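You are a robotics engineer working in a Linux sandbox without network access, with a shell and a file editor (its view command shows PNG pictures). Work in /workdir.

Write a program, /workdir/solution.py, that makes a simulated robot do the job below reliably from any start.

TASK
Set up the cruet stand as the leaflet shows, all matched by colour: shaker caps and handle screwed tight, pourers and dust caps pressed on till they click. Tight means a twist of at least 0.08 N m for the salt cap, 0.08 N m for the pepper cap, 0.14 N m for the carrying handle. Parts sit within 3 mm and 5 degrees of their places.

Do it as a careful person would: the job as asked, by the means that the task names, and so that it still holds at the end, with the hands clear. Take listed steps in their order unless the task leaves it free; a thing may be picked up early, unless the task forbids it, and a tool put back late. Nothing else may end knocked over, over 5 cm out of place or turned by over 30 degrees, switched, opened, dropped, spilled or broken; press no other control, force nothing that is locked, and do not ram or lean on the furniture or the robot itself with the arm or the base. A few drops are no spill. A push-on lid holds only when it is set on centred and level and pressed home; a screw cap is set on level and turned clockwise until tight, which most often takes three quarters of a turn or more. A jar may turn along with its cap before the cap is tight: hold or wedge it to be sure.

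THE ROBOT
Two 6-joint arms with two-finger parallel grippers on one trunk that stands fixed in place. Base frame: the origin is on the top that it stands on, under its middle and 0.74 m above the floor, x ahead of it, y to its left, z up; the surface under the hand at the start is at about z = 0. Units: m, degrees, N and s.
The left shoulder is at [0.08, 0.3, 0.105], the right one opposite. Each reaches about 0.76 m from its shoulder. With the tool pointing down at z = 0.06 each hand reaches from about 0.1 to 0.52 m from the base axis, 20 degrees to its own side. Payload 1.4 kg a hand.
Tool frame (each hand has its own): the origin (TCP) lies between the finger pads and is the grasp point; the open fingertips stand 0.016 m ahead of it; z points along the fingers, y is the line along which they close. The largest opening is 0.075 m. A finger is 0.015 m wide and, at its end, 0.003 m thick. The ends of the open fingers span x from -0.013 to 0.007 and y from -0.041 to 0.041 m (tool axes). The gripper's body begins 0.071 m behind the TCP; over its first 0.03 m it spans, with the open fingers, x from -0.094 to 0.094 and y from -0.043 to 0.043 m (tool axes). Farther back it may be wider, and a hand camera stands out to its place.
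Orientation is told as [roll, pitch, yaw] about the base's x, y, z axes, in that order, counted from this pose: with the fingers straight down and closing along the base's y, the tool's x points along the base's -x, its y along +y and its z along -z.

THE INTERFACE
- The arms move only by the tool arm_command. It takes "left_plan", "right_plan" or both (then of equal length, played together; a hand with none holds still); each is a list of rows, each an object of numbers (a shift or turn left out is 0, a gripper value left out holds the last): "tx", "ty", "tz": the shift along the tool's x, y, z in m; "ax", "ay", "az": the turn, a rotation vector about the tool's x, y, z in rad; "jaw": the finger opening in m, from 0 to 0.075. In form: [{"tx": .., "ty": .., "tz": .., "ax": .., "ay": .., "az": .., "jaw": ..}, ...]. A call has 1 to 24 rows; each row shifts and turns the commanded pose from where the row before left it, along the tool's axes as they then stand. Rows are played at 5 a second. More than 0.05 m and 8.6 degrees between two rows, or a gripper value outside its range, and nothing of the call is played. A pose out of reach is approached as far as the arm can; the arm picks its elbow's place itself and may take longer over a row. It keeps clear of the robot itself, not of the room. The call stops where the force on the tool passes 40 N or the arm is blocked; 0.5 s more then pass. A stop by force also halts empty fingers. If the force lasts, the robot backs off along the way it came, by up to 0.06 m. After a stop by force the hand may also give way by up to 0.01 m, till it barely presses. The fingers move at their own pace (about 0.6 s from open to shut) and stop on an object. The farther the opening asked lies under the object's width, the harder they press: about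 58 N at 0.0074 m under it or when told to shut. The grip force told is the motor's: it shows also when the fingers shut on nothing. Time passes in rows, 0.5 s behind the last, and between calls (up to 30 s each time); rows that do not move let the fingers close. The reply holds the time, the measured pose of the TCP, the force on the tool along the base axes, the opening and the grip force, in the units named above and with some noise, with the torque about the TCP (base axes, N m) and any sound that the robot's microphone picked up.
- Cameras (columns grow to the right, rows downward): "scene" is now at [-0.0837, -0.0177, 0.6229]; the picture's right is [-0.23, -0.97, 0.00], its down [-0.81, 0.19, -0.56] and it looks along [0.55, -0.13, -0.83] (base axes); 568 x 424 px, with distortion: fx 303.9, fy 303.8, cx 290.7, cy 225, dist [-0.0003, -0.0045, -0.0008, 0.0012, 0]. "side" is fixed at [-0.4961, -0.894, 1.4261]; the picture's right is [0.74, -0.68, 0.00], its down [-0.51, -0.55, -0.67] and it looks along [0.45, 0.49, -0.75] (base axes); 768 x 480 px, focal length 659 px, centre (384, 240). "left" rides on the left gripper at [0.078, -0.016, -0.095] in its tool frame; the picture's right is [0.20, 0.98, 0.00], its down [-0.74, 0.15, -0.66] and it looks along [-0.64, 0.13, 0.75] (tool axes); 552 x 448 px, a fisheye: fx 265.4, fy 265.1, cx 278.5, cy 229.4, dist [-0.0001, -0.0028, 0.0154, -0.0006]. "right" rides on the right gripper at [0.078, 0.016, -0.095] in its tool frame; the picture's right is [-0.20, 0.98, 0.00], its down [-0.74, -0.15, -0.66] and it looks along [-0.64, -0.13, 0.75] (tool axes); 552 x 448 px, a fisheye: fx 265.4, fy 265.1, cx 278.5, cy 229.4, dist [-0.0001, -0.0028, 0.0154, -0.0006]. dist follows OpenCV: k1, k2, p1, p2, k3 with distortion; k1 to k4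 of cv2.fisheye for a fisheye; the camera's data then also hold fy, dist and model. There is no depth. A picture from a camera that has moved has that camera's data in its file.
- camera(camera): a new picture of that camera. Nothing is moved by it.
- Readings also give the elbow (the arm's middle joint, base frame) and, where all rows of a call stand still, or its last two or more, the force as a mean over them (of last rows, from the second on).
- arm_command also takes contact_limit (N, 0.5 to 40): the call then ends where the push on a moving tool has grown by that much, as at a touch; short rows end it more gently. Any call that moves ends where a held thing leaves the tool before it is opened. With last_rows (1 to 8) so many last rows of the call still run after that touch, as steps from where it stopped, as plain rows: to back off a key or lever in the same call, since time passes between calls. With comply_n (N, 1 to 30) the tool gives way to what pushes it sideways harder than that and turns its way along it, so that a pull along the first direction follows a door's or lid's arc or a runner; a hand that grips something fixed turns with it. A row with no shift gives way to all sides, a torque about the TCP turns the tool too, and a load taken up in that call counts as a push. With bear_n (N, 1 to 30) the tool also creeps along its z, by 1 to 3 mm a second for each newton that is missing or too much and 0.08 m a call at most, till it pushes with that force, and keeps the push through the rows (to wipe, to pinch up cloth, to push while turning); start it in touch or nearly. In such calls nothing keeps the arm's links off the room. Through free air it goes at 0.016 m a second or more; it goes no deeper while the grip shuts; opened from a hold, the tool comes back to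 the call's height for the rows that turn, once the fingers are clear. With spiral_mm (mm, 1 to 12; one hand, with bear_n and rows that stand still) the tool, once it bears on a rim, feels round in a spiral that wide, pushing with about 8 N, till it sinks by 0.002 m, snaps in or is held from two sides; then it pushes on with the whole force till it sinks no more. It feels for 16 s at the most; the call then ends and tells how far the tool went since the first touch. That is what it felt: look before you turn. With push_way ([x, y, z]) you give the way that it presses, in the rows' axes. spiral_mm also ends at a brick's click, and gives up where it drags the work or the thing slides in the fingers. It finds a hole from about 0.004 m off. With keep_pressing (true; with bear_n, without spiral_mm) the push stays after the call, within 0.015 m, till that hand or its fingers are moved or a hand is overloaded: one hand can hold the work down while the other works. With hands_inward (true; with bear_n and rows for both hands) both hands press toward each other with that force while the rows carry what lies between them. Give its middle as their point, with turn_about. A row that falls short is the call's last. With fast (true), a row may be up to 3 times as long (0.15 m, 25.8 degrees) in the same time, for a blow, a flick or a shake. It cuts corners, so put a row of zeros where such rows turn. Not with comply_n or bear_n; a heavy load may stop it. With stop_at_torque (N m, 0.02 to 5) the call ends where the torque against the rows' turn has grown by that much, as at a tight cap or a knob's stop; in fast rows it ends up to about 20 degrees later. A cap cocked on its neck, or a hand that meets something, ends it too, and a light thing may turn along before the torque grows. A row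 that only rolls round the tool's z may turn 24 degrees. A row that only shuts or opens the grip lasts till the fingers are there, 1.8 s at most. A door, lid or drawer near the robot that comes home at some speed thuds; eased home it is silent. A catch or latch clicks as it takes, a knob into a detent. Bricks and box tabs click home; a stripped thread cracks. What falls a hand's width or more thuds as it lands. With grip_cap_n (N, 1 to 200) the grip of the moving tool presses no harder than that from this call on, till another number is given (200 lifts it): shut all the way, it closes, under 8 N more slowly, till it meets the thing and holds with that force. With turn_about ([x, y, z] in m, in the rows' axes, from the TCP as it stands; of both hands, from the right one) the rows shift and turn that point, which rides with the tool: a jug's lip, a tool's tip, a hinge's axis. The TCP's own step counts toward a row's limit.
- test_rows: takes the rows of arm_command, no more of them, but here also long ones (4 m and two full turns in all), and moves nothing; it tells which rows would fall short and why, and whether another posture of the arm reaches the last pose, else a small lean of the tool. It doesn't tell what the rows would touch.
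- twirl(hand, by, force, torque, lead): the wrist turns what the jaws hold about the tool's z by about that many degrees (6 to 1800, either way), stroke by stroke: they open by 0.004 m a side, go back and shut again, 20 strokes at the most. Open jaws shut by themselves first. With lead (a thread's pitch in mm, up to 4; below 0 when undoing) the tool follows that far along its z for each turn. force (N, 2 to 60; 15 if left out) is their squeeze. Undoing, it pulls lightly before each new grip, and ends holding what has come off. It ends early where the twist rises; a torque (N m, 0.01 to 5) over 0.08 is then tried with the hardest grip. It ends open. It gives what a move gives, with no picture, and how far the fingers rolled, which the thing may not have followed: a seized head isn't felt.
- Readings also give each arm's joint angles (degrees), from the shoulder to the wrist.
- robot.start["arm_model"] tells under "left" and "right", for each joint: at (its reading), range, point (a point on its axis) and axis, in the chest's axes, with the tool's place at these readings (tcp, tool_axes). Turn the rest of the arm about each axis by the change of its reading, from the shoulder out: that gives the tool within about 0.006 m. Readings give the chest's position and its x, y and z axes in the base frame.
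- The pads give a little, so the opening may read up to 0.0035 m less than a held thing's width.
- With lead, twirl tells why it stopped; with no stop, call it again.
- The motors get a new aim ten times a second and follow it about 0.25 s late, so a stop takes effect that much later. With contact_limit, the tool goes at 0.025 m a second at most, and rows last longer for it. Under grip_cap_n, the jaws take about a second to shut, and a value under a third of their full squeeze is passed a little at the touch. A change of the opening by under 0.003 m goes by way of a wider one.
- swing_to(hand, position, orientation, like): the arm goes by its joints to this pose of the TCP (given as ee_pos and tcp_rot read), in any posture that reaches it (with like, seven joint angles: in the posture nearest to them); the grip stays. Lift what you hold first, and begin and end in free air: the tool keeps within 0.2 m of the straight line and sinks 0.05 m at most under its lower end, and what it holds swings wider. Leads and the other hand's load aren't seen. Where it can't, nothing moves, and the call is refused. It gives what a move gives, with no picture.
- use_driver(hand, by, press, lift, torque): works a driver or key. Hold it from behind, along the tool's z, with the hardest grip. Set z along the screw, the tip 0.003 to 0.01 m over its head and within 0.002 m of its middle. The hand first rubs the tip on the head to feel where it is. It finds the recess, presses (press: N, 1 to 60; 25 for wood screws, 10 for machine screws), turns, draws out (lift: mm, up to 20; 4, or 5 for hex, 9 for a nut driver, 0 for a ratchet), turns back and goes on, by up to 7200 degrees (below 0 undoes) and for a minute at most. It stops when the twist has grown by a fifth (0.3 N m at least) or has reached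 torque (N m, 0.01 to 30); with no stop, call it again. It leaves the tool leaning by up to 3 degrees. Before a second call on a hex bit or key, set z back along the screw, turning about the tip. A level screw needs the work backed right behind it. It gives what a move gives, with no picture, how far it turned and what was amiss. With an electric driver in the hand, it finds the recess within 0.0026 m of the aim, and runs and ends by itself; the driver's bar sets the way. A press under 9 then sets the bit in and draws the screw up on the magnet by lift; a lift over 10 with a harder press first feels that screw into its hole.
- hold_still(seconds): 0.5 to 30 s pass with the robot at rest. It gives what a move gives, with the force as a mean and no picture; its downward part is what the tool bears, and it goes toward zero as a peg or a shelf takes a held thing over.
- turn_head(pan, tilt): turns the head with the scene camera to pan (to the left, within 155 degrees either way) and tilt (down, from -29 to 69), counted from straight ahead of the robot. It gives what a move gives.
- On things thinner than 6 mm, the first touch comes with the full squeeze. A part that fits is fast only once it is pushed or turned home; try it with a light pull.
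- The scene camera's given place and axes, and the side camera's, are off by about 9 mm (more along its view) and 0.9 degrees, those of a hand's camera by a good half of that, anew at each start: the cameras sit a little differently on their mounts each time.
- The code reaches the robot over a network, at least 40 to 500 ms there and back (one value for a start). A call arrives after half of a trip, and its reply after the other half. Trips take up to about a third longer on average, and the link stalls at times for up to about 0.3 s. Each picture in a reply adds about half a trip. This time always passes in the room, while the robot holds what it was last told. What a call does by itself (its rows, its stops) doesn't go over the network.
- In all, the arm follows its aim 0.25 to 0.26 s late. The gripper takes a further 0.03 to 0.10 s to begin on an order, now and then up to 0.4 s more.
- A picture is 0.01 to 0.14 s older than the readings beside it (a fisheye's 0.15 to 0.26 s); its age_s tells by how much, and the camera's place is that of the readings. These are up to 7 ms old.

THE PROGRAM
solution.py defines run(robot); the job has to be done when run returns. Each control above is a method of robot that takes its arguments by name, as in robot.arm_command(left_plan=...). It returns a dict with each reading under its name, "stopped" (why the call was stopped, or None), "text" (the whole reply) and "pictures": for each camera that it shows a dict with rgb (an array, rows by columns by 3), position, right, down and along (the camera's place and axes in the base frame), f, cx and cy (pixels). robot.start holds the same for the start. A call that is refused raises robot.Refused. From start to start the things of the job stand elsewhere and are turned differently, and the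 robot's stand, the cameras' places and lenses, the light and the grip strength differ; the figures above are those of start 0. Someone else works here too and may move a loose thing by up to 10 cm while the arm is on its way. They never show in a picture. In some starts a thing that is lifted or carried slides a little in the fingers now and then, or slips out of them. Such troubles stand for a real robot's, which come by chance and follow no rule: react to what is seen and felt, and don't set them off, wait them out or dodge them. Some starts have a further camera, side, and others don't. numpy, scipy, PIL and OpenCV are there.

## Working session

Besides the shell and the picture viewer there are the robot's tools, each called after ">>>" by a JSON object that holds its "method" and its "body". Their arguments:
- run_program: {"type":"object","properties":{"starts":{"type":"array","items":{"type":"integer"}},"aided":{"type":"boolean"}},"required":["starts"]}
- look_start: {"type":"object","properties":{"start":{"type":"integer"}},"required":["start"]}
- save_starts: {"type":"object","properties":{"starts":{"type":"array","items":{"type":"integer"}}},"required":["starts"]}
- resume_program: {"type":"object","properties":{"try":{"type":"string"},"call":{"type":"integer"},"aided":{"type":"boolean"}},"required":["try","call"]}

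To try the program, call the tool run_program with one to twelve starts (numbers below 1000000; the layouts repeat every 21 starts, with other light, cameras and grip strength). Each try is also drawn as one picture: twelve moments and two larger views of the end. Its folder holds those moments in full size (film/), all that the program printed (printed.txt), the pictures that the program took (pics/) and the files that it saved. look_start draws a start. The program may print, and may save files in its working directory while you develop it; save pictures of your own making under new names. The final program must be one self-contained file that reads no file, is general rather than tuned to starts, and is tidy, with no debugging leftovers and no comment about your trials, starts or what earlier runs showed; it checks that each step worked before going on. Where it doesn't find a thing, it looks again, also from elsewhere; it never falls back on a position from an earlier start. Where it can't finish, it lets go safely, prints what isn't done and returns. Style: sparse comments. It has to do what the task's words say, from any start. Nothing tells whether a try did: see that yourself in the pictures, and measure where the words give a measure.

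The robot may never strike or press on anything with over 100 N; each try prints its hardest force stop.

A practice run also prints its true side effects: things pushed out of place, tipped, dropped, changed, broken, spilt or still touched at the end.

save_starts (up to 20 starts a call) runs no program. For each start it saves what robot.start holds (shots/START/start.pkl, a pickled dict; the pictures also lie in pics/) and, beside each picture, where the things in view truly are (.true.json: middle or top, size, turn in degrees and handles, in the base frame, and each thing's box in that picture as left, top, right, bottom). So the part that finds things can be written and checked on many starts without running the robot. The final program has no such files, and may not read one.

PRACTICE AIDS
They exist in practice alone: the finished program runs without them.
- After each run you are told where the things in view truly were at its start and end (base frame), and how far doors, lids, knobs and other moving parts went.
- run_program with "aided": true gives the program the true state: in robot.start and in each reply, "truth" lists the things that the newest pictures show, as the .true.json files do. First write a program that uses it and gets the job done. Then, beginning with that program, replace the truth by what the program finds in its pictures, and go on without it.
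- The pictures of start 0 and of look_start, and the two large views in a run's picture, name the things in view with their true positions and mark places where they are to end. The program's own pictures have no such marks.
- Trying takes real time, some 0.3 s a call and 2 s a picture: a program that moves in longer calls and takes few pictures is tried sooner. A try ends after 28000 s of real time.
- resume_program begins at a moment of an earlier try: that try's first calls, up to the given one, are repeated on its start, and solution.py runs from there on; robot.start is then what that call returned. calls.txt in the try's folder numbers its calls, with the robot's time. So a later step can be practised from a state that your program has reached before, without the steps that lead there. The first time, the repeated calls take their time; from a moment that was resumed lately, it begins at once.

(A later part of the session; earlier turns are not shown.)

```bash
cd /workdir/src; cat geo.py vision.py parts.py
```

```text
import time

import cv2
import numpy as np
from scipy.sparse.csgraph import dijkstra
from scipy.spatial import ConvexHull

DOWN = np.diag([-1.0, 1.0, -1.0])
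UP = np.array([0.0, 0.0, 1.0])
norm = np.linalg.norm


# ---- Geometry

def vec(*a):
    return np.array(a, float)


def unit(v):
    return v / (norm(v, axis=-1, keepdims=True) + 1e-12)


def wrap(a, period=360.0):
    return (a + period / 2) % period - period / 2


def expm(w):
    return cv2.Rodrigues(np.asarray(w, float).reshape(3, 1))[0]


def logm(R):
    v = vec(R[2, 1] - R[1, 2], R[0, 2] - R[2, 0], R[1, 0] - R[0, 1]) / 2
    s, c = norm(v), (np.trace(R) - 1) / 2
    if s < 1e-6 and c < 0:
        return cv2.Rodrigues(np.array(R))[0].ravel()
    return v * (np.arctan2(s, c) / s if s > 1e-9 else 1.0)


def turn(axis, rad):
    R = np.zeros(np.shape(rad) + (3, 3))
    i, j = (axis + 1) % 3, (axis + 2) % 3
    R[..., axis, axis] = 1
    R[..., i, i] = R[..., j, j] = np.cos(rad)
    R[..., j, i], R[..., i, j] = np.sin(rad), -np.sin(rad)
    return R


def rotx(deg):
    return turn(0, np.radians(deg))


def roty(deg):
    return turn(1, np.radians(deg))


def rotz(deg):
    return turn(2, np.radians(deg))


def pose(p=(0, 0, 0), R=np.eye(3)):
    T = np.zeros(np.broadcast_shapes(np.shape(p)[:-1], np.shape(R)[:-2]) + (4, 4))
    T[..., :3, :3], T[..., :3, 3], T[..., 3, 3] = R, p, 1
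    return T


def twist(x):
    return pose(x[:3], expm(x[3:6]))


def inv(T):
    R = np.swapaxes(T[..., :3, :3], -1, -2)
    return pose(-(R @ T[..., :3, 3:])[..., 0], R)


def apply(T, P):
    moved = np.asarray(P, float) @ np.swapaxes(T[..., :3, :3], -1, -2)
    return moved + (T[..., None, :3, 3] if np.ndim(P) > 1 else T[..., :3, 3])


def raised(T, dz):
    return pose(np.multiply.outer(dz, UP)) @ T


def between(A, B, s):
    return pose(A[:3, 3] + s * (B[:3, 3] - A[:3, 3]), A[:3, :3] @ expm(s * logm(A[:3, :3].T @ B[:3, :3])))


def gap(A, B):
    """Distance in m and angle in degrees between two poses."""
    return norm(A[:3, 3] - B[:3, 3]), np.degrees(norm(logm(A[:3, :3].T @ B[:3, :3])))


def tilt_of(T):
    return np.degrees(np.arccos(np.clip(T[..., 2, 2], -1, 1)))


def yaw_of(T):
    return np.degrees(np.arctan2(T[..., 1, 0] - T[..., 0, 1], T[..., 0, 0] + T[..., 1, 1]))


def square_up(M):
    u, _, v = np.linalg.svd(M)
    return u @ v


def tool_pose(p, yaw, lean):
    """Tool heading along yaw, its fingers leaning that far ahead from straight down."""
    return pose(p, rotz(yaw) @ roty(-np.asarray(lean)) @ DOWN)


class Chain:
    """Kinematics of one arm; all methods also take stacks of postures or poses."""

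    AXES = (2, 1, 1, 1, 0, 2)

    def __init__(self, model, chest):
        real = [0, 1, 3, 4, 5, 6]
        points, axes = apply(chest, np.array(model['point'])[real]), np.array(model['axis'])[real] @ chest[:3, :3].T
        tool = chest @ pose(model['tcp'], square_up(np.array(model['tool_axes']).T))
        wrist = points[4] + axes[4] * (axes[4] @ (points[5] - points[4]))
        self.foot = vec(*points[0, :2], points[1, 2])
        self.offset = norm(points[1] - self.foot)
        self.lengths = norm(np.diff([*points[1:4], wrist], axis=0), axis=1)
        self.steps = [self.foot, vec(self.offset, 0, 0), *np.outer(self.lengths, UP), np.zeros(3)]
        self.tip = -apply(inv(tool), wrist)
        self.limits = np.zeros((2, 6))
        q = self.ik(tool)[0]
        signs = np.sign(np.sum(self.frames(q)[2] * axes, 1))
        self.limits = np.sort(q + signs * np.radians(np.array(model['range']).T - model['at'])[:, real], 0)
        self.limits[0, 2] = np.radians(20)

    def frames(self, q):
        R, p, points, axes = np.eye(3), np.zeros(q.shape[:-1] + (3,)), [], []
        for k, axis in enumerate(self.AXES):
            p = p + R @ self.steps[k]
            R = R @ turn(axis, q[..., k])
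            points.append(p)
            axes.append(R[..., axis])
        return pose(p + R @ self.tip, R), np.stack(points, -2), np.stack(axes, -2)

    def fk(self, q):
        return self.frames(q)[0]

    def jacobian(self, q, at):
        _, points, axes = self.frames(q)
        return np.vstack([np.cross(axes, at - points).T, axes.T])

    def margin(self, q):
        return np.degrees(np.minimum(q - self.limits[0], self.limits[1] - q).min(-1))

    def limited(self, q):
        return np.clip(q, self.limits[0] + 0.008, self.limits[1] - 0.008)

    def ik(self, T):
        """Joint angles for T and their least margin in degrees, which is below 0 out of reach."""
        upper, fore, last = self.lengths
        w = T[..., :3, 3] - T[..., :3, :3] @ self.tip - self.foot
        pan = np.arctan2(w[..., 1], w[..., 0])
        M = turn(2, -pan) @ T[..., :3, :3]
        pitch = np.arctan2(M[..., 0, 2], M[..., 2, 2]) % (2 * np.pi)
        r, z = np.hypot(w[..., 0], w[..., 1]) - self.offset - last * np.sin(pitch), w[..., 2] - last * np.cos(pitch)
        elbow = np.arccos(np.clip((r * r + z * z - upper ** 2 - fore ** 2) / (2 * upper * fore), -1, 1))
        shoulder = np.arctan2(r, z) - np.arctan2(fore * np.sin(elbow), upper + fore * np.cos(elbow))
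        side, roll = -np.arcsin(np.clip(M[..., 1, 2], -1, 1)), np.arctan2(M[..., 1, 0], M[..., 1, 1])
        q = np.stack([pan, shoulder, elbow, pitch - shoulder - elbow, side, roll], -1)
        return q, self.margin(q)


# ---- Pictures and outlines

GREEN, RED, BLUE, DARK, WHITE, METAL, PLAIN = range(7)


def ramp(x, a, b):
    return np.clip((x - a) / (b - a), 0, 1)


def blur(image, sigma):
    return cv2.GaussianBlur(image, (0, 0), sigma)


class Picture:
    def __init__(self, data):
        self.rgb = blur(np.ascontiguousarray(data['rgb'][:, :, :3]).astype(np.float32), 0.7)
        self.size = vec(self.rgb.shape[1], self.rgb.shape[0])
        self.focal = vec(data['f'], data.get('fy', data['f']))
        self.centre = vec(data['cx'], data['cy']) - 0.5
        self.dist = np.r_[data.get('dist', []), np.zeros(5)][:5]
        self.fisheye = data.get('model') == 'fisheye'
        self.given = pose(data['position'], square_up(np.array([data['right'], data['down'], data['along']]).T))
        self.maps, self.tensors, self.fan = {}, None, None

    def project(self, P):
        x, y, z, d = P[..., 0], P[..., 1], P[..., 2], self.dist
        if self.fisheye:
            r = np.hypot(x, y) + 1e-12
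            t = np.arctan2(r, z)
            s = np.minimum(t * t, 2.0)
            k = t * (1 + s * (d[0] + s * (d[1] + s * (d[2] + s * d[3])))) / r
            a, b = x * k, y * k
        else:
            z = np.maximum(z, 1e-4)
            x, y = x / z, y / z
            s = np.minimum(x * x + y * y, 4.0)
            k = 1 + s * (d[0] + s * (d[1] + s * d[4]))
            a = x * k + 2 * d[2] * x * y + d[3] * (s + 2 * x * x)
            b = y * k + d[2] * (s + 2 * y * y) + 2 * d[3] * x * y
        return np.stack([a, b], -1) * self.focal + self.centre

    def rays(self, uv):
        goal = (np.asarray(uv, float) - self.centre) / self.focal
        m = goal.copy()
        for _ in range(6):
            r = norm(m, axis=-1, keepdims=True) + 1e-12
            P = np.concatenate([m * np.sin(r) / r, np.cos(r)] if self.fisheye else [m, np.ones_like(r)], -1)
            m = m + goal - (self.project(P) - self.centre) / self.focal
        return unit(P)

    def all_rays(self):
        if self.fan is None:
            self.fan = self.rays(np.stack(np.meshgrid(*[np.arange(0, n, 2) for n in self.size]), -1))
        return self.fan

    def covers(self, uv, margin=4):
        inside = np.all((uv > margin) & (uv < self.size - 1 - margin), -1)
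        return inside & (norm(uv - self.centre, axis=-1) < 1.06 * self.focal[0] - margin) if self.fisheye else inside

    def sample(self, uv, image):
        at = uv.reshape(len(uv), -1, 2).astype(np.float32)
        out = cv2.remap(image, at, None, cv2.INTER_LINEAR, borderMode=cv2.BORDER_REPLICATE)
        return out.reshape(uv.shape[:-1] + image.shape[2:])

    def colour(self, which):
        """How much each pixel looks like that colour, from 0 to 1."""
        if not self.maps:
            r, g, b = cv2.split(np.log(self.rgb + 8))
            hue, cold, light = 1.5 * g - r - 0.5 * b, b - r, np.maximum(np.maximum(r, g), b)
            light = light - np.percentile(light[::4, ::4], 80)
            green, red, blue = ramp(hue, 0.06, 0.22), ramp(-hue, 0.14, 0.32), ramp(cold, -0.62, -0.25)
            grey = (1 - green) * (1 - red) * ramp(cold, 0.25, 0.0)
            dark = grey * ramp(light + 0.5 * np.clip(-cold - 0.3, 0, 0.6), -0.25, -0.65)
            blue *= (1 - green) * np.maximum(ramp(light + 0.6 * np.clip(-cold - 0.1, 0, 1), -0.1, -0.5), ramp(cold, -0.1, 0.15))
            self.maps = {GREEN: green, RED: red, BLUE: np.maximum(blue, 0.7 * dark), DARK: dark,
                         WHITE: grey * ramp(cold, -0.62, -0.42) * ramp(light, -0.7, -0.3)}
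        return self.maps[which]

    def grain(self, uv, n, coarse=False):
        """How strongly the picture changes across each normal and along it, from 0 to 1."""
        if self.tensors is None:
            x, y = [cv2.Sobel(self.rgb, cv2.CV_32F, *d) / 8 / np.sqrt(self.rgb.mean(2, keepdims=True) / 100 + 0.25) for d in ((1, 0), (0, 1))]
            t = cv2.merge([np.mean(a * b, 2) for a, b in ((x, x), (x, y), (y, y))])
            self.tensors = [blur(t / (t[..., :1] + t[..., 2:] + 16), sigma) for sigma in (0.7, 1.5)]
        t = self.sample(uv, self.tensors[coarse])
        across = t[..., 0] * n[..., 0] ** 2 + 2 * t[..., 1] * n[..., 0] * n[..., 1] + t[..., 2] * n[..., 1] ** 2
        return across, t[..., 0] + t[..., 2] - across

    def gradient(self, uv, n, reach):
        """Colour gradient along each normal, in half-pixel steps from -reach to reach."""
        s = np.arange(-2 * reach - 1, 2 * reach + 2) / 2
        line = uv[:, None] + n[:, None] * s[None, :, None]
        along = np.stack([n[:, 1], -n[:, 0]], -1)[:, None]
        c = sum(self.sample(line + k * along, self.rgb) for k in (-1, 0, 1)) / 3
        g = (c[:, 2:] - c[:, :-2]) / np.sqrt(c[:, 1:-1].mean(-1, keepdims=True) / 100 + 0.25)
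        return s[1:-1], np.sqrt(np.mean(g * g, -1))

    def edges(self, uv, n, reach):
        """Offsets and strengths (0 to 1) of the strongest edges along each normal."""
        s, g = self.gradient(uv, n, reach)
        a, b, c = g[:, :-2], g[:, 1:-1], g[:, 2:]
        strength = np.where((b > a) & (b >= c), b * b / (b * b + 25), 0)
        offset = s[1:-1] + 0.25 * (a - c) / np.minimum(a - 2 * b + c, -1e-6)
        best = np.argsort(-strength, 1)[:, :4]
        return np.take_along_axis(offset, best, 1), np.take_along_axis(strength, best, 1)


def circle(r, z, at=(0, 0), n=24):
    a = np.arange(n) * 2 * np.pi / n
    return np.c_[at[0] + r * np.cos(a), at[1] + r * np.sin(a), np.full(n, z)]


def rectangle(hx, hy, z, at=(0, 0), corner=0.0):
    return np.array([[at[0] + sx * (hx - corner) + corner * np.cos(a), at[1] + sy * (hy - corner) + corner * np.sin(a), z]
                     for k, (sx, sy) in enumerate(((1, 1), (-1, 1), (-1, -1), (1, -1)))
                     for a in np.radians(90 * k + np.linspace(0, 90, 4 if corner else 1))])


class Shape:
    """Convex solids that give outlines, hide what lies behind them and stand in the way. Built in mm."""

    def __init__(self):
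        self.solids, self.blocks, self.low, self.high = [], [], np.inf, -np.inf
        self.edges, self.corners = np.zeros((0, 15)), np.zeros((0, 3))

    def solid(self, *rings, colour=PLAIN, weight=1.0, crease=0.0, keep=None):
        P = np.vstack(rings) / 1000
        hull = ConvexHull(P)
        self.solids.append((np.unique(hull.equations.round(7), axis=0), P.mean(0), norm(P - P.mean(0), axis=1).max()))
        self.corners = np.vstack([self.corners, P[hull.vertices]])
        self.middle = (self.corners.min(0) + self.corners.max(0)) / 2
        self.radius = norm(self.corners - self.middle, axis=1).max()
        rows = []
        for i, face in enumerate(hull.simplices):
            for k, j in enumerate(hull.neighbors[i]):
                a, b, ends = hull.equations[i, :3], hull.equations[j, :3], (P[face[k - 1]], P[face[k - 2]])
                if i < j and a @ b < 0.99999 and weight and (keep is None or keep(*ends)):
                    rows.append(np.r_[ends[0], ends[1], a, b, weight, crease * (a @ b < 0.75), colour])
        self.edges = np.vstack([self.edges] + rows)
        return self

    def block(self, low, high, is_round=False):
        self.blocks.append((np.add(low, high) / 2000, np.subtract(high, low) / 2000, is_round))
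        self.low, self.high = np.minimum(self.low, np.divide(low, 1000)), np.maximum(self.high, np.divide(high, 1000))
        return self

    def box(self, low, high, **look):
        middle, half = np.add(low, high) / 2, np.subtract(high, low) / 2
        return self.block(low, high).solid(*[rectangle(*half[:2], z, middle) for z in (low[2], high[2])], **look)

    def round(self, r0, r1, z0, z1, at=(0, 0), **look):
        r = max(r0, r1)
        self.block((at[0] - r, at[1] - r, z0), (at[0] + r, at[1] + r, z1), True)
        return self.solid(circle(r0, z0, at), circle(r1, z1, at), **look)

    def lines(self, P, facing=UP, weight=1.0):
        rows = [np.r_[a, b, facing, facing, 0, weight, PLAIN] for a, b in zip(P / 1000, np.roll(P, -1, 0) / 1000)]
        self.edges = np.vstack([self.edges] + rows)
        return self

    def outline(self, eye, step):
        """Points on the edges that show from eye: place, direction, outward normal if any, weight and colour."""
        E = self.edges
        view = unit(eye - (E[:, :3] + E[:, 3:6]) / 2)
        f1, f2 = np.sum(view * E[:, 6:9], 1), np.sum(view * E[:, 9:12], 1)
        w = np.where(f1 * f2 < 0, E[:, 12], np.where(np.minimum(f1, f2) > 0.12, E[:, 13], 0))
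        E, view, rim, w = E[w > 0], view[w > 0], (f1 * f2 < 0)[w > 0], w[w > 0]
        d = E[:, 3:6] - E[:, :3]
        across = np.cross(d, view)
        length = norm(across, axis=1)
        sign = np.where(np.sum(across * (E[:, 6:9] + E[:, 9:12]), 1) < 0, -1.0, 1.0)[:, None]
        ends = np.cumsum(length)
        s = np.arange(step / 2, length.sum(), step)
        i = np.minimum(np.searchsorted(ends, s), len(ends) - 1)
        P = E[i, 3:6] - d[i] * ((ends[i] - s) / length[i])[:, None]
        shown = ~self.hides(eye, P, -0.00025)
        P, i = P[shown], i[shown]
        outward = (unit(across) * sign * rim[:, None])[i]
        free = rim[i] & ~self.hides(eye, eye + 3 * (P + 0.001 * outward - eye))
        return P, unit(d * sign)[i], outward, w[i], np.where(free, E[i, 14], PLAIN).astype(int)

    def hides(self, eye, P, grow=0.0):
        hidden = np.zeros(len(P), bool)
        some = np.flatnonzero(passes(eye, P, self.middle[None], self.radius + abs(grow)))
        for planes, middle, radius in self.solids if len(some) else ():
            near = some[passes(eye, P[some], middle[None], radius + abs(grow)) & ~hidden[some]]
            if len(near):
                rate = (P[near] - eye) @ planes[:, :3].T
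                t = (grow - planes[:, :3] @ eye - planes[:, 3]) / np.where(np.abs(rate) < 1e-12, 1e-12, rate)
                enter = np.maximum(np.where(rate < 0, t, -np.inf).max(1), 0)
                hidden[near] = enter < np.minimum(np.where(rate >= 0, t, np.inf).min(1), 1)
        return hidden

    def distance(self, P):
        least = np.inf
        for middle, half, is_round in self.blocks:
            d = np.abs(P - middle)
            d = np.stack([np.hypot(d[:, 0], d[:, 1]), d[:, 2]], 1) - half[1:] if is_round else d - half
            least = np.minimum(least, norm(np.maximum(d, 0), axis=1) + np.minimum(d.max(1), 0))
        return least


def passes(eye, P, centres, radii):
    """Whether the line from eye to each point runs through any of the balls."""
    D, C = P - eye, centres - eye
    along, length = D @ C.T, np.sum(D * D, 1)[:, None]
    t = np.clip(along / (length + 1e-12), 0, 1)
    return np.any(np.sum(C * C, 1) - 2 * t * along + t * t * length < radii ** 2, 1)


# ---- Shapes of the things and the robot, in mm

BOARD_TOP = 0.012
BASE_TOP = 0.028
POCKETS = {'cruet': (36, 58, 23.7), 'shaker': (-40, 58, 19.8)}
HOLDERS = ((56.5, 285), (56.5, -285), (-120, -362))
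BASE_ON_BOARD = pose((0.04, 0, BOARD_TOP))
FINGER = ((15, 6.2, -6, 2.7, 0.1), (-11.8, 6.5, -28.7, 7.3, 0.7), (-28, 6.5, -43.4, 14, 2),
          (-52, 6.5, -66.9, 24, 3.2), (-62, 7, -90, 25, 3.2))


def board_shape():
    s = Shape().box((-165, -430, 0), (165, 430, 12), weight=0.15).box((153, -430, 12), (165, 430, 37), weight=0)
    for at in HOLDERS:
        s.round(16, 12.5, 12, 29, at, weight=0)
    return s.block((228, -310, 0), (420, 290, 270))


def base_shape():
    s = Shape().box((-75, -100, 0), (75, 100, 28), colour=WHITE, weight=0.6, crease=0.8).round(3.3, 3.3, 28, 40, weight=0)
    for x, y, half in POCKETS.values():
        s.lines(rectangle(half, half, 28, (x, y))).lines(rectangle(half, half, 28, (x, -y)))
    return s


def bottle_shape(colour, half, corner, body, shoulder, top, neck, mouth):
    s = Shape().block((-half, -half, 0), (half, half, (body + shoulder) / 2))
    s.solid(rectangle(half, half, 0, corner=corner), rectangle(half, half, body, corner=corner), circle(neck, shoulder), colour=colour)
    return s.round(neck, neck, shoulder, top, colour=colour, crease=0.7).lines(circle(mouth, top), weight=0.7)


def cruet_shape(colour):
    return bottle_shape(colour, 23, 6.5, 85.5, 100, 118, 12.65, 8.45)


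def shaker_shape(colour):
    return bottle_shape(colour, 18.8, 5, 47.6, 57.6, 70, 13.1, 10)


def cap_shape(colour):
    return Shape().round(17.4, 17.4, 0, 16, colour=colour, crease=0.5)


def dust_cap_shape(colour):
    return Shape().round(7.15, 7.15, 0, 20.5, colour=colour, crease=0.3)


def pourer_shape(colour):
    s = Shape().round(6.9, 9, 0, 14, colour=DARK).round(12.9, 12.9, 14, 25.8, colour=colour, crease=0.5)
    return s.round(5.35, 5.35, 25.8, 40.7, colour=colour, crease=0.5).round(3.3, 3.3, 40.7, 54, weight=0.7)


def handle_shape(colour):
    s = Shape().round(9.7, 9.7, 0, 18.5, colour=colour, crease=0.5).round(3.9, 3.9, 18.5, 151, colour=colour)
    tube = [apply(pose((0, 0, 176), roty(a)) @ pose((0, 0, 23), roty(90)), circle(2.9, 0, n=8)) for a in range(0, 361, 20)]
    for a, b in zip(tube, tube[1:]):
        way = unit(b.mean(0) - a.mean(0))
        s.solid(a, b, colour=colour, keep=lambda p, q: abs(unit(p - q) @ way) > 0.95)
    return s.block((-26, -26, 153), (26, 26, 202), True)


def finger_shape(side):
    s = Shape()
    levels = [np.array([[x, side * y, z] for x, y in ((front, inner), (front, outer), (back, inner), (back, inner + 3))])
              for z, front, back, outer, inner in FINGER]
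    for k in range(4):
        s.solid(levels[k], levels[k + 1], colour=DARK, weight=k < 3, keep=lambda p, q: abs(p[2] - q[2]) > 1e-4 or p[2] > 0)
    return s.solid(*[rectangle(50, 14, z, (-41, side * 13)) for z in (-55, -84)], weight=0)


def finger_balls():
    """Rows of x, y, z and radius that fill one finger, counted from its pad."""
    balls = []
    for z in (13.7, 9, 4, -2, -8, -15, -23, -32, -42, -52, -66):
        front, back, outer = [np.interp(-z, [-level[0] for level in FINGER], [level[k] for level in FINGER]) for k in (1, 2, 3)]
        r = outer / 2
        balls += [(x, r, z, r) for x in np.linspace(front - r, back + r, 3 + int((front - back) / (2.2 * r + 5)))]
    return np.array(balls) / 1000


FINGER_BALLS = finger_balls()
PALM = Shape().box((-96, -50, -100), (14, 50, -57), weight=0).round(32, 32, -190, -100, (-44, 0), weight=0)
PALM_BALLS = np.array([(x, y, -77, 19) for x in (-78, -54, -29, -4) for y in (-31, 0, 31)]
                      + [(-44, 0, z, 34) for z in (-105, -135, -166)] + [(-80, 0, -100, 22)]) / 1000
MAST = Shape().block((-75, -55, 0), (35, 55, 700), True)
FOOTING = Shape().block((-14, -84, -150), (14, 84, -60))
PEDESTAL = Shape().block((-55, -55, -105), (55, 55, 45), True).block((-40, -100, -105), (40, 100, -99))
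```

```bash
cd /workdir/src; cat belief.py arm.py
```

```text
# ---- What is known of the arms, the cameras and the things

def skew(v):
    return np.cross(np.eye(3), v)


def spread(shift, height, tilt, yaw):
    """Standard deviations of a pose, from mm and degrees."""
    return np.r_[vec(shift, shift, height) / 1000, np.radians([tilt, tilt, yaw])]


class Body:
    """A shape with an uncertain pose, which may ride on an arm or on another body."""

    def __init__(self, belief, shape=None, name=''):
        self.belief, self.shape, self.name = belief, shape, name
        self.local, self.carrier = None, None
        self.girth = shape and np.prod(np.ptp(shape.corners, axis=0) / 2) ** (1 / 3)
        self.span = belief.enrol(self, np.zeros(6))

    def pose(self):
        return self.local if self.carrier is None else self.carrier.pose() @ self.local

    def motion(self, at):
        """How a point riding on the body shifts, and how the body turns, with each unknown."""
        if self.carrier is None:
            G, R = np.zeros((6, len(self.belief.cov))), np.eye(3)
        else:
            G, R = self.carrier.motion(at), self.carrier.pose()[:3, :3]
        G[:, self.span] += np.block([[R, skew(self.pose()[:3, 3] - at) @ R], [0 * R, R]])
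        return G

    def nudge(self, d):
        if self.local is not None:
            self.local = pose(self.local[:3, 3] + d[:3], expm(d[3:]) @ self.local[:3, :3])

    def put(self, T, sigma, carrier=None):
        self.carrier, self.local = carrier, T if carrier is None else inv(carrier.pose()) @ T
        self.belief.cov[self.span] = self.belief.cov[:, self.span] = 0
        self.loosen(sigma)

    def loosen(self, sigma):
        self.belief.cov[self.span, self.span] += np.diag(np.square(sigma))

    def centre(self):
        return apply(self.pose(), self.shape.middle)

    def rides_on(self, other):
        return self.carrier is other or isinstance(self.carrier, Body) and self.carrier.rides_on(other)


class Linkage:
    """An arm as it truly stands: its readings plus errors that the pictures bring to light."""

    WANDER = np.radians([0.12, 0.12, 0.12, 0.2, 0.2, 0.25])
    MIDDLE = np.radians([0, 10, 100, 50, 0, 0])

    def __init__(self, belief, chain, q):
        self.belief, self.chain, self.q, self.errors = belief, chain, q, np.zeros(24)
        offsets, gains, sag = [1, 1, 1, 2.5, 2.5, 3], [0.4, 0.4, 0.4, 0.6, 0.6, 0.6], [0, 1.5, 1.5, 4, 4, 4]
        self.span = belief.enrol(self, np.r_[np.radians(offsets + gains + sag), self.WANDER])
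        self.cached = None

    def basis(self, q):
        T, points, axes = self.chain.frames(q)
        lever = np.cross(axes, apply(T, vec(-0.035, 0, -0.1)) - points)[:, 2]
        return np.hstack([np.eye(6), np.diag(q - self.MIDDLE), np.diag(lever), np.eye(6)])

    def error(self, q):
        return self.basis(q) @ self.errors

    def state(self):
        if self.cached is None:
            basis = self.basis(self.q)
            q = self.q + basis @ self.errors
            self.cached = (q, basis) + self.chain.frames(q)
        return self.cached

    def posture(self):
        return self.state()[0]

    def pose(self):
        return self.state()[2]

    def motion(self, at):
        _, basis, _, points, axes = self.state()
        G = np.zeros((6, len(self.belief.cov)))
        G[:, self.span] = np.vstack([np.cross(axes, at - points).T, axes.T]) @ basis
        return G

    def nudge(self, d):
        self.errors, self.cached = self.errors + d, None

    def loosen(self, sigma):
        span = slice(self.span.start, self.span.start + 6)
        self.belief.cov[span, span] += np.eye(6) * sigma[3] ** 2

    def moved_to(self, q):
        step = np.degrees(np.abs(q - self.q))
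        kept = np.exp(-step / 25 - step.sum() / 400 - 0.1 * ramp(step, 0.15, 0.8))
        span, cov = slice(self.span.stop - 6, self.span.stop), self.belief.cov
        cov[span] *= kept[:, None]
        cov[:, span] *= kept
        cov[span, span] += np.diag(self.WANDER ** 2 * (1 - kept ** 2))
        self.errors = np.r_[self.errors[:18], self.errors[18:] * kept]
        self.q, self.cached = q, None


class View:
    """A picture with its camera and the parts of the robot that stood in the way."""

    def __init__(self, picture, camera, shapes, balls):
        self.picture, self.camera, self.slack = picture, camera, 0.12
        eye = camera.pose()
        self.shapes, self.balls = [(s, inv(eye) @ T) for s, T in shapes], np.c_[apply(inv(eye), balls[:, :3]), balls[:, 3]]

    def pose(self):
        return self.camera.pose() if self.camera else self.anchor.pose() @ self.local

    def motion(self, at):
        return (self.camera or self.anchor).motion(at)

    def freeze(self, anchor):
        self.anchor, self.local, self.camera, self.slack = anchor, inv(anchor.pose()) @ self.pose(), None, 0.8

    def shows(self, P, bodies, own=None):
        """Which of the points lie in the picture with nothing in front of them."""
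        T = self.pose()
        Pc = apply(inv(T), P)
        shown = self.picture.covers(self.picture.project(Pc)) & (Pc[:, 2] > 0.01)
        Pc = Pc - 0.002 * unit(Pc)
        shown &= ~passes(np.zeros(3), Pc, self.balls[:, :3], self.balls[:, 3])
        for shape, M, grow in [(*pair, 0.001) for pair in self.shapes] + [(b.shape, inv(T) @ b.pose(), 0) for b in bodies]:
            if shape is not own and shown.any():
                back = inv(M)
                shown[shown] = ~shape.hides(back[:3, 3], apply(back, Pc[shown]), grow)
        return shown


class Sighting:
    """The outline of one shape in one view."""

    def __init__(self, view, shape, T, others, step=2.5):
        self.view, self.shape = view, shape
        eye = apply(inv(T), view.pose()[:3, 3])
        self.scale = view.picture.focal[0] / max(norm(eye - shape.middle), 0.06)
        self.spacing = max(step, shape.radius * self.scale / 30)
        traced = shape.outline(eye, self.spacing / self.scale)
        shown = view.shows(apply(T, traced[0]), others, shape)
        self.P, self.D, self.outward, self.w, self.colours = [a[shown] for a in traced]
        self.share = self.w.sum() / max(traced[3].sum(), 1e-9)
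        self.support = self.filled = self.contrast = 0.0

    def place(self, T):
        picture, M = self.view.picture, inv(self.view.pose()) @ T
        self.uv = picture.project(apply(M, self.P))
        t = unit(picture.project(apply(M, self.P + 1e-4 * self.D)) - self.uv)
        self.n = np.stack([-t[:, 1], t[:, 0]], 1)
        return self

    def slopes(self, T, at):
        """How each point's pixel moves as the shape shifts and turns about at."""
        P, back = apply(T, self.P), inv(self.view.pose())
        G = np.stack([self.view.picture.project(apply(back, P + 1e-5 * e)) - self.uv for e in np.eye(3)], -1) / 1e-5
        return np.concatenate([G, np.cross((P - at)[:, None], G)], -1)

    def colouring(self, shifts, depth=2.0):
        """For each shift in the picture, how much of the shape's colour lies just inside and outside the outline."""
        inside, outside, total = np.zeros(len(shifts)), np.zeros(len(shifts)), 1e-9
        for colour in set(self.colours) - {PLAIN}:
            i = np.flatnonzero(self.colours == colour)
            at, n, picture = self.uv[i, None] + shifts, self.n[i, None], self.view.picture
            if colour == METAL:
                inner, outer = picture.grain(at, n)
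            else:
                inner, outer = [picture.sample(at + d * n, picture.colour(colour)) for d in (-depth, depth)]
            inside += self.w[i] @ inner
            outside += self.w[i] @ outer
            total += self.w[i].sum()
        return inside / total, outside / total

    def judge(self):
        offsets, strengths = self.view.picture.edges(self.uv, self.n, 2)
        self.support = self.w @ (strengths * np.exp(-0.5 * (offsets / 0.9) ** 2)).max(1) / self.w.sum()
        inside, outside = self.colouring(np.zeros((1, 2)))
        self.filled, self.contrast = inside[0], inside[0] - outside[0]
        return self


def grid(reach, step):
    line = np.arange(-int(reach / step), int(reach / step) + 1) * float(step)
    return np.stack(np.meshgrid(line, line), -1).reshape(-1, 2)


class Belief:
    """A Kalman filter over all bodies and linkages, fed with the edges in the pictures."""

    def __init__(self):
        self.cov, self.members = np.zeros((0, 0)), []

    def enrol(self, member, sigma):
        n = len(self.cov)
        self.cov = np.pad(self.cov, (0, len(sigma))) + np.diag(np.r_[np.zeros(n), np.square(sigma)])
        self.members.append(member)
        return slice(n, n + len(sigma))

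    def nudge(self, d):
        for member in self.members:
            member.nudge(d[member.span])

    def save(self):
        return self.cov.copy(), [(m, {k: vars(m)[k] for k in ('local', 'carrier', 'errors', 'cached') if k in vars(m)}) for m in self.members]

    def restore(self, saved):
        self.cov = saved[0].copy()
        for member, values in saved[1]:
            vars(member).update(values)

    def sightings(self, views, bodies, scene):
        found = []
        for view in views:
            for body in bodies:
                s = Sighting(view, body.shape, body.pose(), [b for b in scene if b is not body])
                if len(s.P) >= 8 and s.share > 0.1:
                    s.body = body
                    found.append(s.place(body.pose()))
        return found

    def linearise(self, s):
        T = s.body.pose()
        at = apply(T, s.P.mean(0))
        return s.place(T).slopes(T, at), s.body.motion(at) - s.view.motion(at)

    def catch(self, sightings):
        """Slide the outlines onto their colours, all in one consistent way, so that the fit to the edges starts near enough."""
        beams = [(0.0, np.zeros(len(self.cov)), self.cov)]
        for s in sorted(sightings, key=lambda s: -np.sum(s.colours != PLAIN) * s.share):
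            A, G = self.linearise(s)
            G, slack = A.mean(0) @ G, np.eye(2) * (s.view.slack ** 2 + 0.3)
            sigma = np.sqrt(np.linalg.eigvalsh(G @ self.cov @ G.T + slack)[1])
            if sigma < 1.6 or np.sum(s.colours != PLAIN) < 6:
                continue
            shifts = grid(min(3.5 * sigma, 90), np.clip(sigma / 6, 1, 1.5 if METAL in s.colours else 4))
            inside, outside = s.colouring(shifts, np.clip(sigma / 3, 1.5, max(1.5, s.scale * s.shape.radius / 6)))
            weight = min(np.sum(s.colours != PLAIN), 40) * s.share ** 0.5
            grown = list(beams)
            for value, total, cov in beams:
                back, misses = np.linalg.inv(G @ cov @ G.T + slack + np.eye(2) * (1 + sigma / 12) ** 2), shifts - G @ total
                score = weight * (inside - outside - 0.15) - 0.5 * np.sum(misses @ back * misses, 1)
                gain = cov @ G.T @ back
                for _ in range(2):
                    i = score.argmax()
                    grown.append((value + score[i], total + gain @ misses[i], cov - gain @ (G @ cov)))
                    score[norm(shifts - shifts[i], axis=1) < max(6, sigma)] = -1e9
            beams = sorted(grown, key=lambda beam: -beam[0])[:4]
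        self.nudge(beams[0][1])
        return beams[0][1]

    def fit(self, sightings, total, reaches):
        """Iterated update on the edges; returns the whole change of the unknowns and their new covariance."""
        n = len(self.cov)
        for reach in reaches:
            terms = []
            for s in sightings:
                A, G = self.linearise(s)
                J = np.c_[np.einsum('ij,ijk->ik', s.n, A), s.n, np.sum(s.outward ** 2, 1)]
                loose = np.hypot(vec(s.view.slack, s.view.slack, 0.3), 0.00012 * s.scale)
                terms.append((J, G, np.diag(np.r_[np.zeros(6), loose ** -2]), s.w, *s.view.picture.edges(s.uv, s.n, reach)))
            guesses = np.zeros((len(terms), 9))
            for width in np.geomspace(reach / 2, max(0.7, reach / 5), 3):
                H, b, kept = np.zeros((n, n)), np.zeros(n), []
                for (J, G, slack, w, offsets, strengths), y in zip(terms, guesses):
                    score = strengths * np.exp(-0.5 * ((offsets - (J @ y)[:, None]) / width) ** 2)
                    chosen = np.take_along_axis(offsets, score.argmax(1)[:, None], 1)[:, 0]
                    weighted = J.T * (w * score.max(1) / width ** 2)
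                    h, g = weighted @ J + slack, weighted @ chosen
                    own = np.linalg.solve(h[6:, 6:], np.c_[h[6:, :6], g[6:]])
                    reduced = np.c_[h[:6, :6], g[:6]] - h[:6, 6:] @ own
                    H += G.T @ reduced[:, :6] @ G
                    b += G.T @ reduced[:, 6]
                    kept.append(own)
                cov = np.linalg.solve(np.eye(n) + self.cov @ H, self.cov)
                step = cov @ (b + H @ total) - total
                for k, (term, own) in enumerate(zip(terms, kept)):
                    y = term[1] @ step
                    guesses[k] = np.r_[y, own[:, 6] - own[:, :6] @ y]
            self.nudge(step)
            total = total + step
        return total, (cov + cov.T) / 2

    def align(self, views, bodies, scene):
        """Bring the estimate in line with the views; returns every sighting, judged."""
        total = self.catch(self.sightings(views, bodies, scene))
        sightings = self.sightings(views, bodies, scene)
        if not sightings:
            return []
        total = self.fit(sightings, total, (6, 4))[0]
        sightings = [s.judge() for s in self.sightings(views, bodies, scene)]
        trusted = [s for s in sightings if plausible(s)]
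        if trusted:
            self.cov = self.fit(trusted, total, (3, 2))[1]
        else:
            self.nudge(-total)
        return [s.place(s.body.pose()).judge() for s in sightings]


def plausible(s):
    coloured = np.sum(s.colours < WHITE) >= 6
    return s.support > 0.3 and s.filled > 0.3 if coloured else s.support > 0.22


def quality(sightings):
    weights = [min(s.w.sum(), 60) for s in sightings]
    return np.dot(weights, [s.support for s in sightings]) / (sum(weights) + 3)


# ---- Moving an arm

class Trouble(Exception):
    pass


def read_pose(reply, side):
    roll, pitch, yaw = reply[side + '_tcp_rot']
    return pose(reply[side + '_ee_pos'], rotz(yaw) @ roty(pitch) @ rotx(roll) @ DOWN)


class Arm(Linkage):
    OPEN = 0.075
    STIFFNESS = vec(80, 80, 80, 10, 10, 10)
    DRAG = np.radians([0.35, 0.85, 0.85, 0.85, 0.65, 0.6])
    SAG = np.radians([0, -0.15, -0.1, 0, 0, 0])

    def __init__(self, bench, side):
        start = bench.robot.start
        chest = pose(start['chest position'], np.array(start['chest axes']).T)
        chain = Chain(start['arm_model'][side], chest)
        super().__init__(bench.belief, chain, chain.ik(read_pose(start, side))[0])
        self.bench, self.side, self.width = bench, side, start[side + '_width']
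        self.outward = np.sign(chain.foot[1])
        self.lag = self.DRAG * (1, 1, 1, -1, 1, 1)
        self.aim, self.load, self.grip, self.played, self.caution = None, None, None, 0, 0.003
        self.camera = Body(self.belief)
        self.mount = inv(read_pose(start, side)) @ Picture(start['pictures'][side]).given
        self.camera.put(self.pose() @ self.mount, spread(4, 4, 0.35, 0.35), self)
        self.fingers = [Body(self.belief, finger_shape(sign), 'finger') for sign in (1, -1)]
        self.take(start)

    def take(self, reply):
        self.moved_to(self.chain.ik(read_pose(reply, self.side))[0])
        self.width, self.joints = reply[self.side + '_width'], list(reply[self.side + '_joint angles'])
        for finger, sign in zip(self.fingers, (1, -1)):
            finger.carrier, finger.local = self, pose((0, sign * self.width / 2, 0))

    def hand_balls(self, jaw):
        finger = FINGER_BALLS + (0, jaw / 2, 0, 0)
        lens, root = self.camera.local[:3, 3] - 0.011 * self.camera.local[:3, 2], vec(-0.015, 0, -0.125)
        stalk = [(*(root + s * (lens - root)), 0.008) for s in (0.2, 0.35, 0.5, 0.65, 0.8)]
        return np.vstack([finger, finger * (1, -1, 1, 1), PALM_BALLS, stalk, (*lens, 0.019)])

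    def link_balls(self, q):
        _, p, axes = self.chain.frames(q)
        back = unit(np.cross(p[..., 3, :] - p[..., 2, :], axes[..., 2, :]))
        centres = [p[..., 1, :] + s * (p[..., 2, :] - p[..., 1, :]) for s in (0.2, 0.4, 0.6, 0.8, 1)]
        centres += [p[..., 2, :] + s * (p[..., 3, :] - p[..., 2, :]) + 0.05 * (1 - s) * back for s in (0.17, 0.34, 0.5, 0.67, 0.84, 1)]
        centres += [(p[..., 3, :] + p[..., 4, :]) / 2 - 0.035 * axes[..., 4, :], p[..., 4, :] - 0.05 * axes[..., 4, :]]
        return np.stack(centres, -2), vec(45, 42, 42, 48, 55, 50, 42, 40, 38, 38, 44, 34, 34) / 1000

    def balls(self):
        hand, (centres, radii) = self.hand_balls(self.width), self.link_balls(self.posture())
        return np.vstack([np.c_[apply(self.pose(), hand[:, :3]), hand[:, 3]], np.c_[centres, radii]])

    def freedom(self, q, jaw):
        """How far the postures are from where the robot holds the hand off its shoulder, or has the wrist right above it."""
        T, points, _ = self.chain.frames(q - self.error(self.q))
        hand = self.hand_balls(jaw)[::-1]
        hand = np.vstack([hand[:24], hand[24::3]])
        P, foot = apply(T, hand[:, :3]), self.chain.foot
        shoulder = np.stack([points[:, 1], (points[:, 1] + foot) / 2 - 0.028 * UP], 1)
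        low = (FOOTING.distance(P.reshape(-1, 3) - foot).reshape(len(q), -1) - hand[:, 3]).min(1) - 0.025
        room = np.minimum(low, ball_gap(P, hand[:, 3], shoulder, vec(0.048, 0.048))) - self.caution
        return np.minimum(room, norm((points[:, 4] - foot)[:, :2], axis=1) - 0.03)

    def call(self, name, **arguments):
        reply = self.bench.call(name, **arguments)
        self.caution += 0.002 * ("robot's body" in reply['text'])
        if reply['stopped'] or 'out of reach' in reply['text']:
            self.aim = None
        if self.load and self.width < 0.002:
            raise Trouble(f'the {self.load.name} slipped out of the fingers')
        return reply

    def anchor(self):
        """Rows count from the commanded pose, which creeps and which only a swing sets to a known value."""
        T = self.chain.fk(self.chain.limited(self.q + self.bias(self.q)))
        R = T[:3, :3] @ DOWN
        angles = np.degrees([np.arctan2(R[2, 1], R[2, 2]), -np.arcsin(R[2, 0]), np.arctan2(R[1, 0], R[0, 0])])
        try:
            self.bench.call('swing_to', hand=self.side, position=T[:3, 3].tolist(), orientation=angles.tolist(), like=self.joints)
        except Trouble:
            T = self.chain.fk(self.q)
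        self.aim, self.played = T, 0

    def play(self, commands, push=0.0):
        if self.aim is None or self.played > 12 and not push:
            self.anchor()
        rows, self.played = [], self.played + 1
        for T in self.chain.fk(self.chain.limited(np.array(commands))):
            distance, angle = gap(self.aim, T)
            for left in range(int(max(distance / 0.049, angle / 8.5)) + 1, 0, -1):
                step = between(self.aim, T, 1 / left)
                E = inv(self.aim) @ step
                rows.append(dict(zip(('tx', 'ty', 'tz', 'ax', 'ay', 'az'), np.r_[E[:3, 3], logm(E[:3, :3])].tolist())))
                self.aim = step
        for k in range(0, len(rows), 24):
            reply = self.call('arm_command', **{self.side + '_plan': rows[k:k + 24]})
            if self.aim is None:
                break
        return reply

    def bias(self, q, push=0.0, at=None):
        """How far the joints must be commanded ahead to bear the load and to press down with push at a tool point."""
        T = self.chain.fk(q)
        torque = np.zeros(6)
        if self.load:
            torque += self.load.weight * self.chain.jacobian(q, apply(T @ self.load.local, self.load.shape.middle))[2]
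        if push:
            torque -= push * self.chain.jacobian(q, apply(T, at))[2]
        return self.SAG + torque / self.STIFFNESS

    def commands(self, postures, push=0.0, at=None):
        readings = np.array([q - self.error(q) for q in postures])
        moving = np.clip(np.diff([self.q, *readings], axis=0) / np.radians(0.15), -1, 1)
        return [q + self.DRAG * m + self.bias(q, push, at) for q, m in zip(readings, moving)]

    def pace(self, path, speed):
        """The path cut into rows, gently started and ended."""
        T = self.chain.fk(path)
        steps = [max(gap(a, b)[0] / 0.04, gap(a, b)[1] / 7, np.degrees(np.abs(d).max()) / 10) for a, b, d in zip(T, T[1:], np.diff(path, axis=0))]
        done = np.r_[0, np.cumsum(steps)] + 1e-9 * np.arange(len(path))
        count = int(done[-1] / speed) + 3
        rate = np.minimum(np.minimum(np.arange(count), np.arange(count)[::-1]) + 1, 3) / 3
        return np.stack([np.interp(np.cumsum(rate) / rate.sum() * done[-1], done, joint) for joint in path.T], 1)

    def follow(self, paths, speed=1.0, push=0.0, at=None):
        commands = self.commands(np.vstack([self.pace(path, speed) for path in paths]), push, at)
        return self.play(commands + commands[-1:], push)

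    def solve(self, T):
        q, margin = self.chain.ik(T)
        if margin < 0:
            raise Trouble(f'the {self.side} hand cannot reach there')
        return q

    def eased(self, goals):
        """Postures for those of the goals that can be reached, with the tool leaned outward as little as that takes."""
        found = []
        for T in goals:
            axis = np.cross(unit((T[:3, 3] - self.chain.foot) * (1, 1, 0)), UP)
            q, margins = self.chain.ik(pose(T[:3, 3], [expm(axis * np.radians(a)) @ T[:3, :3] for a in range(0, 70, 2)]))
            found += list(q[margins > 1.5][:1])
        return found

    def lifted(self, q, dz):
        """The posture in which the shoulder alone has raised the load by dz."""
        foot = apply(self.chain.fk(q), self.load.local[:3, 3])
        return q + np.eye(6)[1] * dz / self.chain.jacobian(q, foot)[2, 1]

    def line(self, goal, start=None):
        start = self.pose() if start is None else start
        path, margins = self.chain.ik(np.array([between(start, goal, s) for s in np.linspace(0, 1, 9)]))
        if margins[1:].min() < min(0.3, margins[0]):
            raise Trouble(f'the {self.side} hand cannot reach there')
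        return path

    def glide(self, goal, speed=0.3, **options):
        return self.follow([self.line(goal)], speed, **options)

    def pass_through(self, goals, speed):
        postures = self.eased(goals)
        if postures:
            self.follow([np.array([self.posture(), *postures])], speed)

    def relax(self):
        self.play([self.q + self.bias(self.q)])

    def set_jaw(self, jaw, force=200):
        self.call('arm_command', **{self.side + '_plan': [{'jaw': float(min(jaw, self.OPEN))}]}, grip_cap_n=force)

    def settle(self, goal, at, tolerance=0.0005):
        """Work the joints past their friction until the tool point at is level with where the goal posture has it."""
        goal = goal - self.error(goal)
        J = self.chain.jacobian(goal, apply(self.chain.fk(goal), at))
        way = vec(1, 1, 1, -1, 1, 1)
        lag, moving, wanted = self.lag, np.ones(6, bool), goal
        for _ in range(7):
            rest = self.q + self.bias(self.q)
            end = np.where(moving, wanted + self.bias(goal) + lag, rest)
            back = np.where(moving, end - way * (2 * self.DRAG + np.radians(0.8)), rest)
            self.play([back] * 3 + [back + (end - back) * s for s in (1 / 3, 2 / 3, 1, 1)])
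            lag[:] = np.clip(lag + 0.7 * moving * np.clip(wanted - self.q, -0.01, 0.01), -0.028, 0.028)
            miss = (goal - self.q) * (1, 0, 1, 1, 1, 1)
            off = J[:2] @ miss
            if np.degrees(norm(J[3:] @ miss)) > 1.2:
                moving, wanted = np.ones(6, bool), goal
            elif norm(off) < tolerance:
                break
            else:
                fix = np.zeros(6)
                fix[3:5] = np.linalg.lstsq(J[:2, 3:5], off, rcond=0.1)[0]
                moving, wanted = np.abs(fix) * norm(J[:2], axis=0) > 0.6 * tolerance, self.q + fix
            tolerance *= 1.07
        return norm(off)
```

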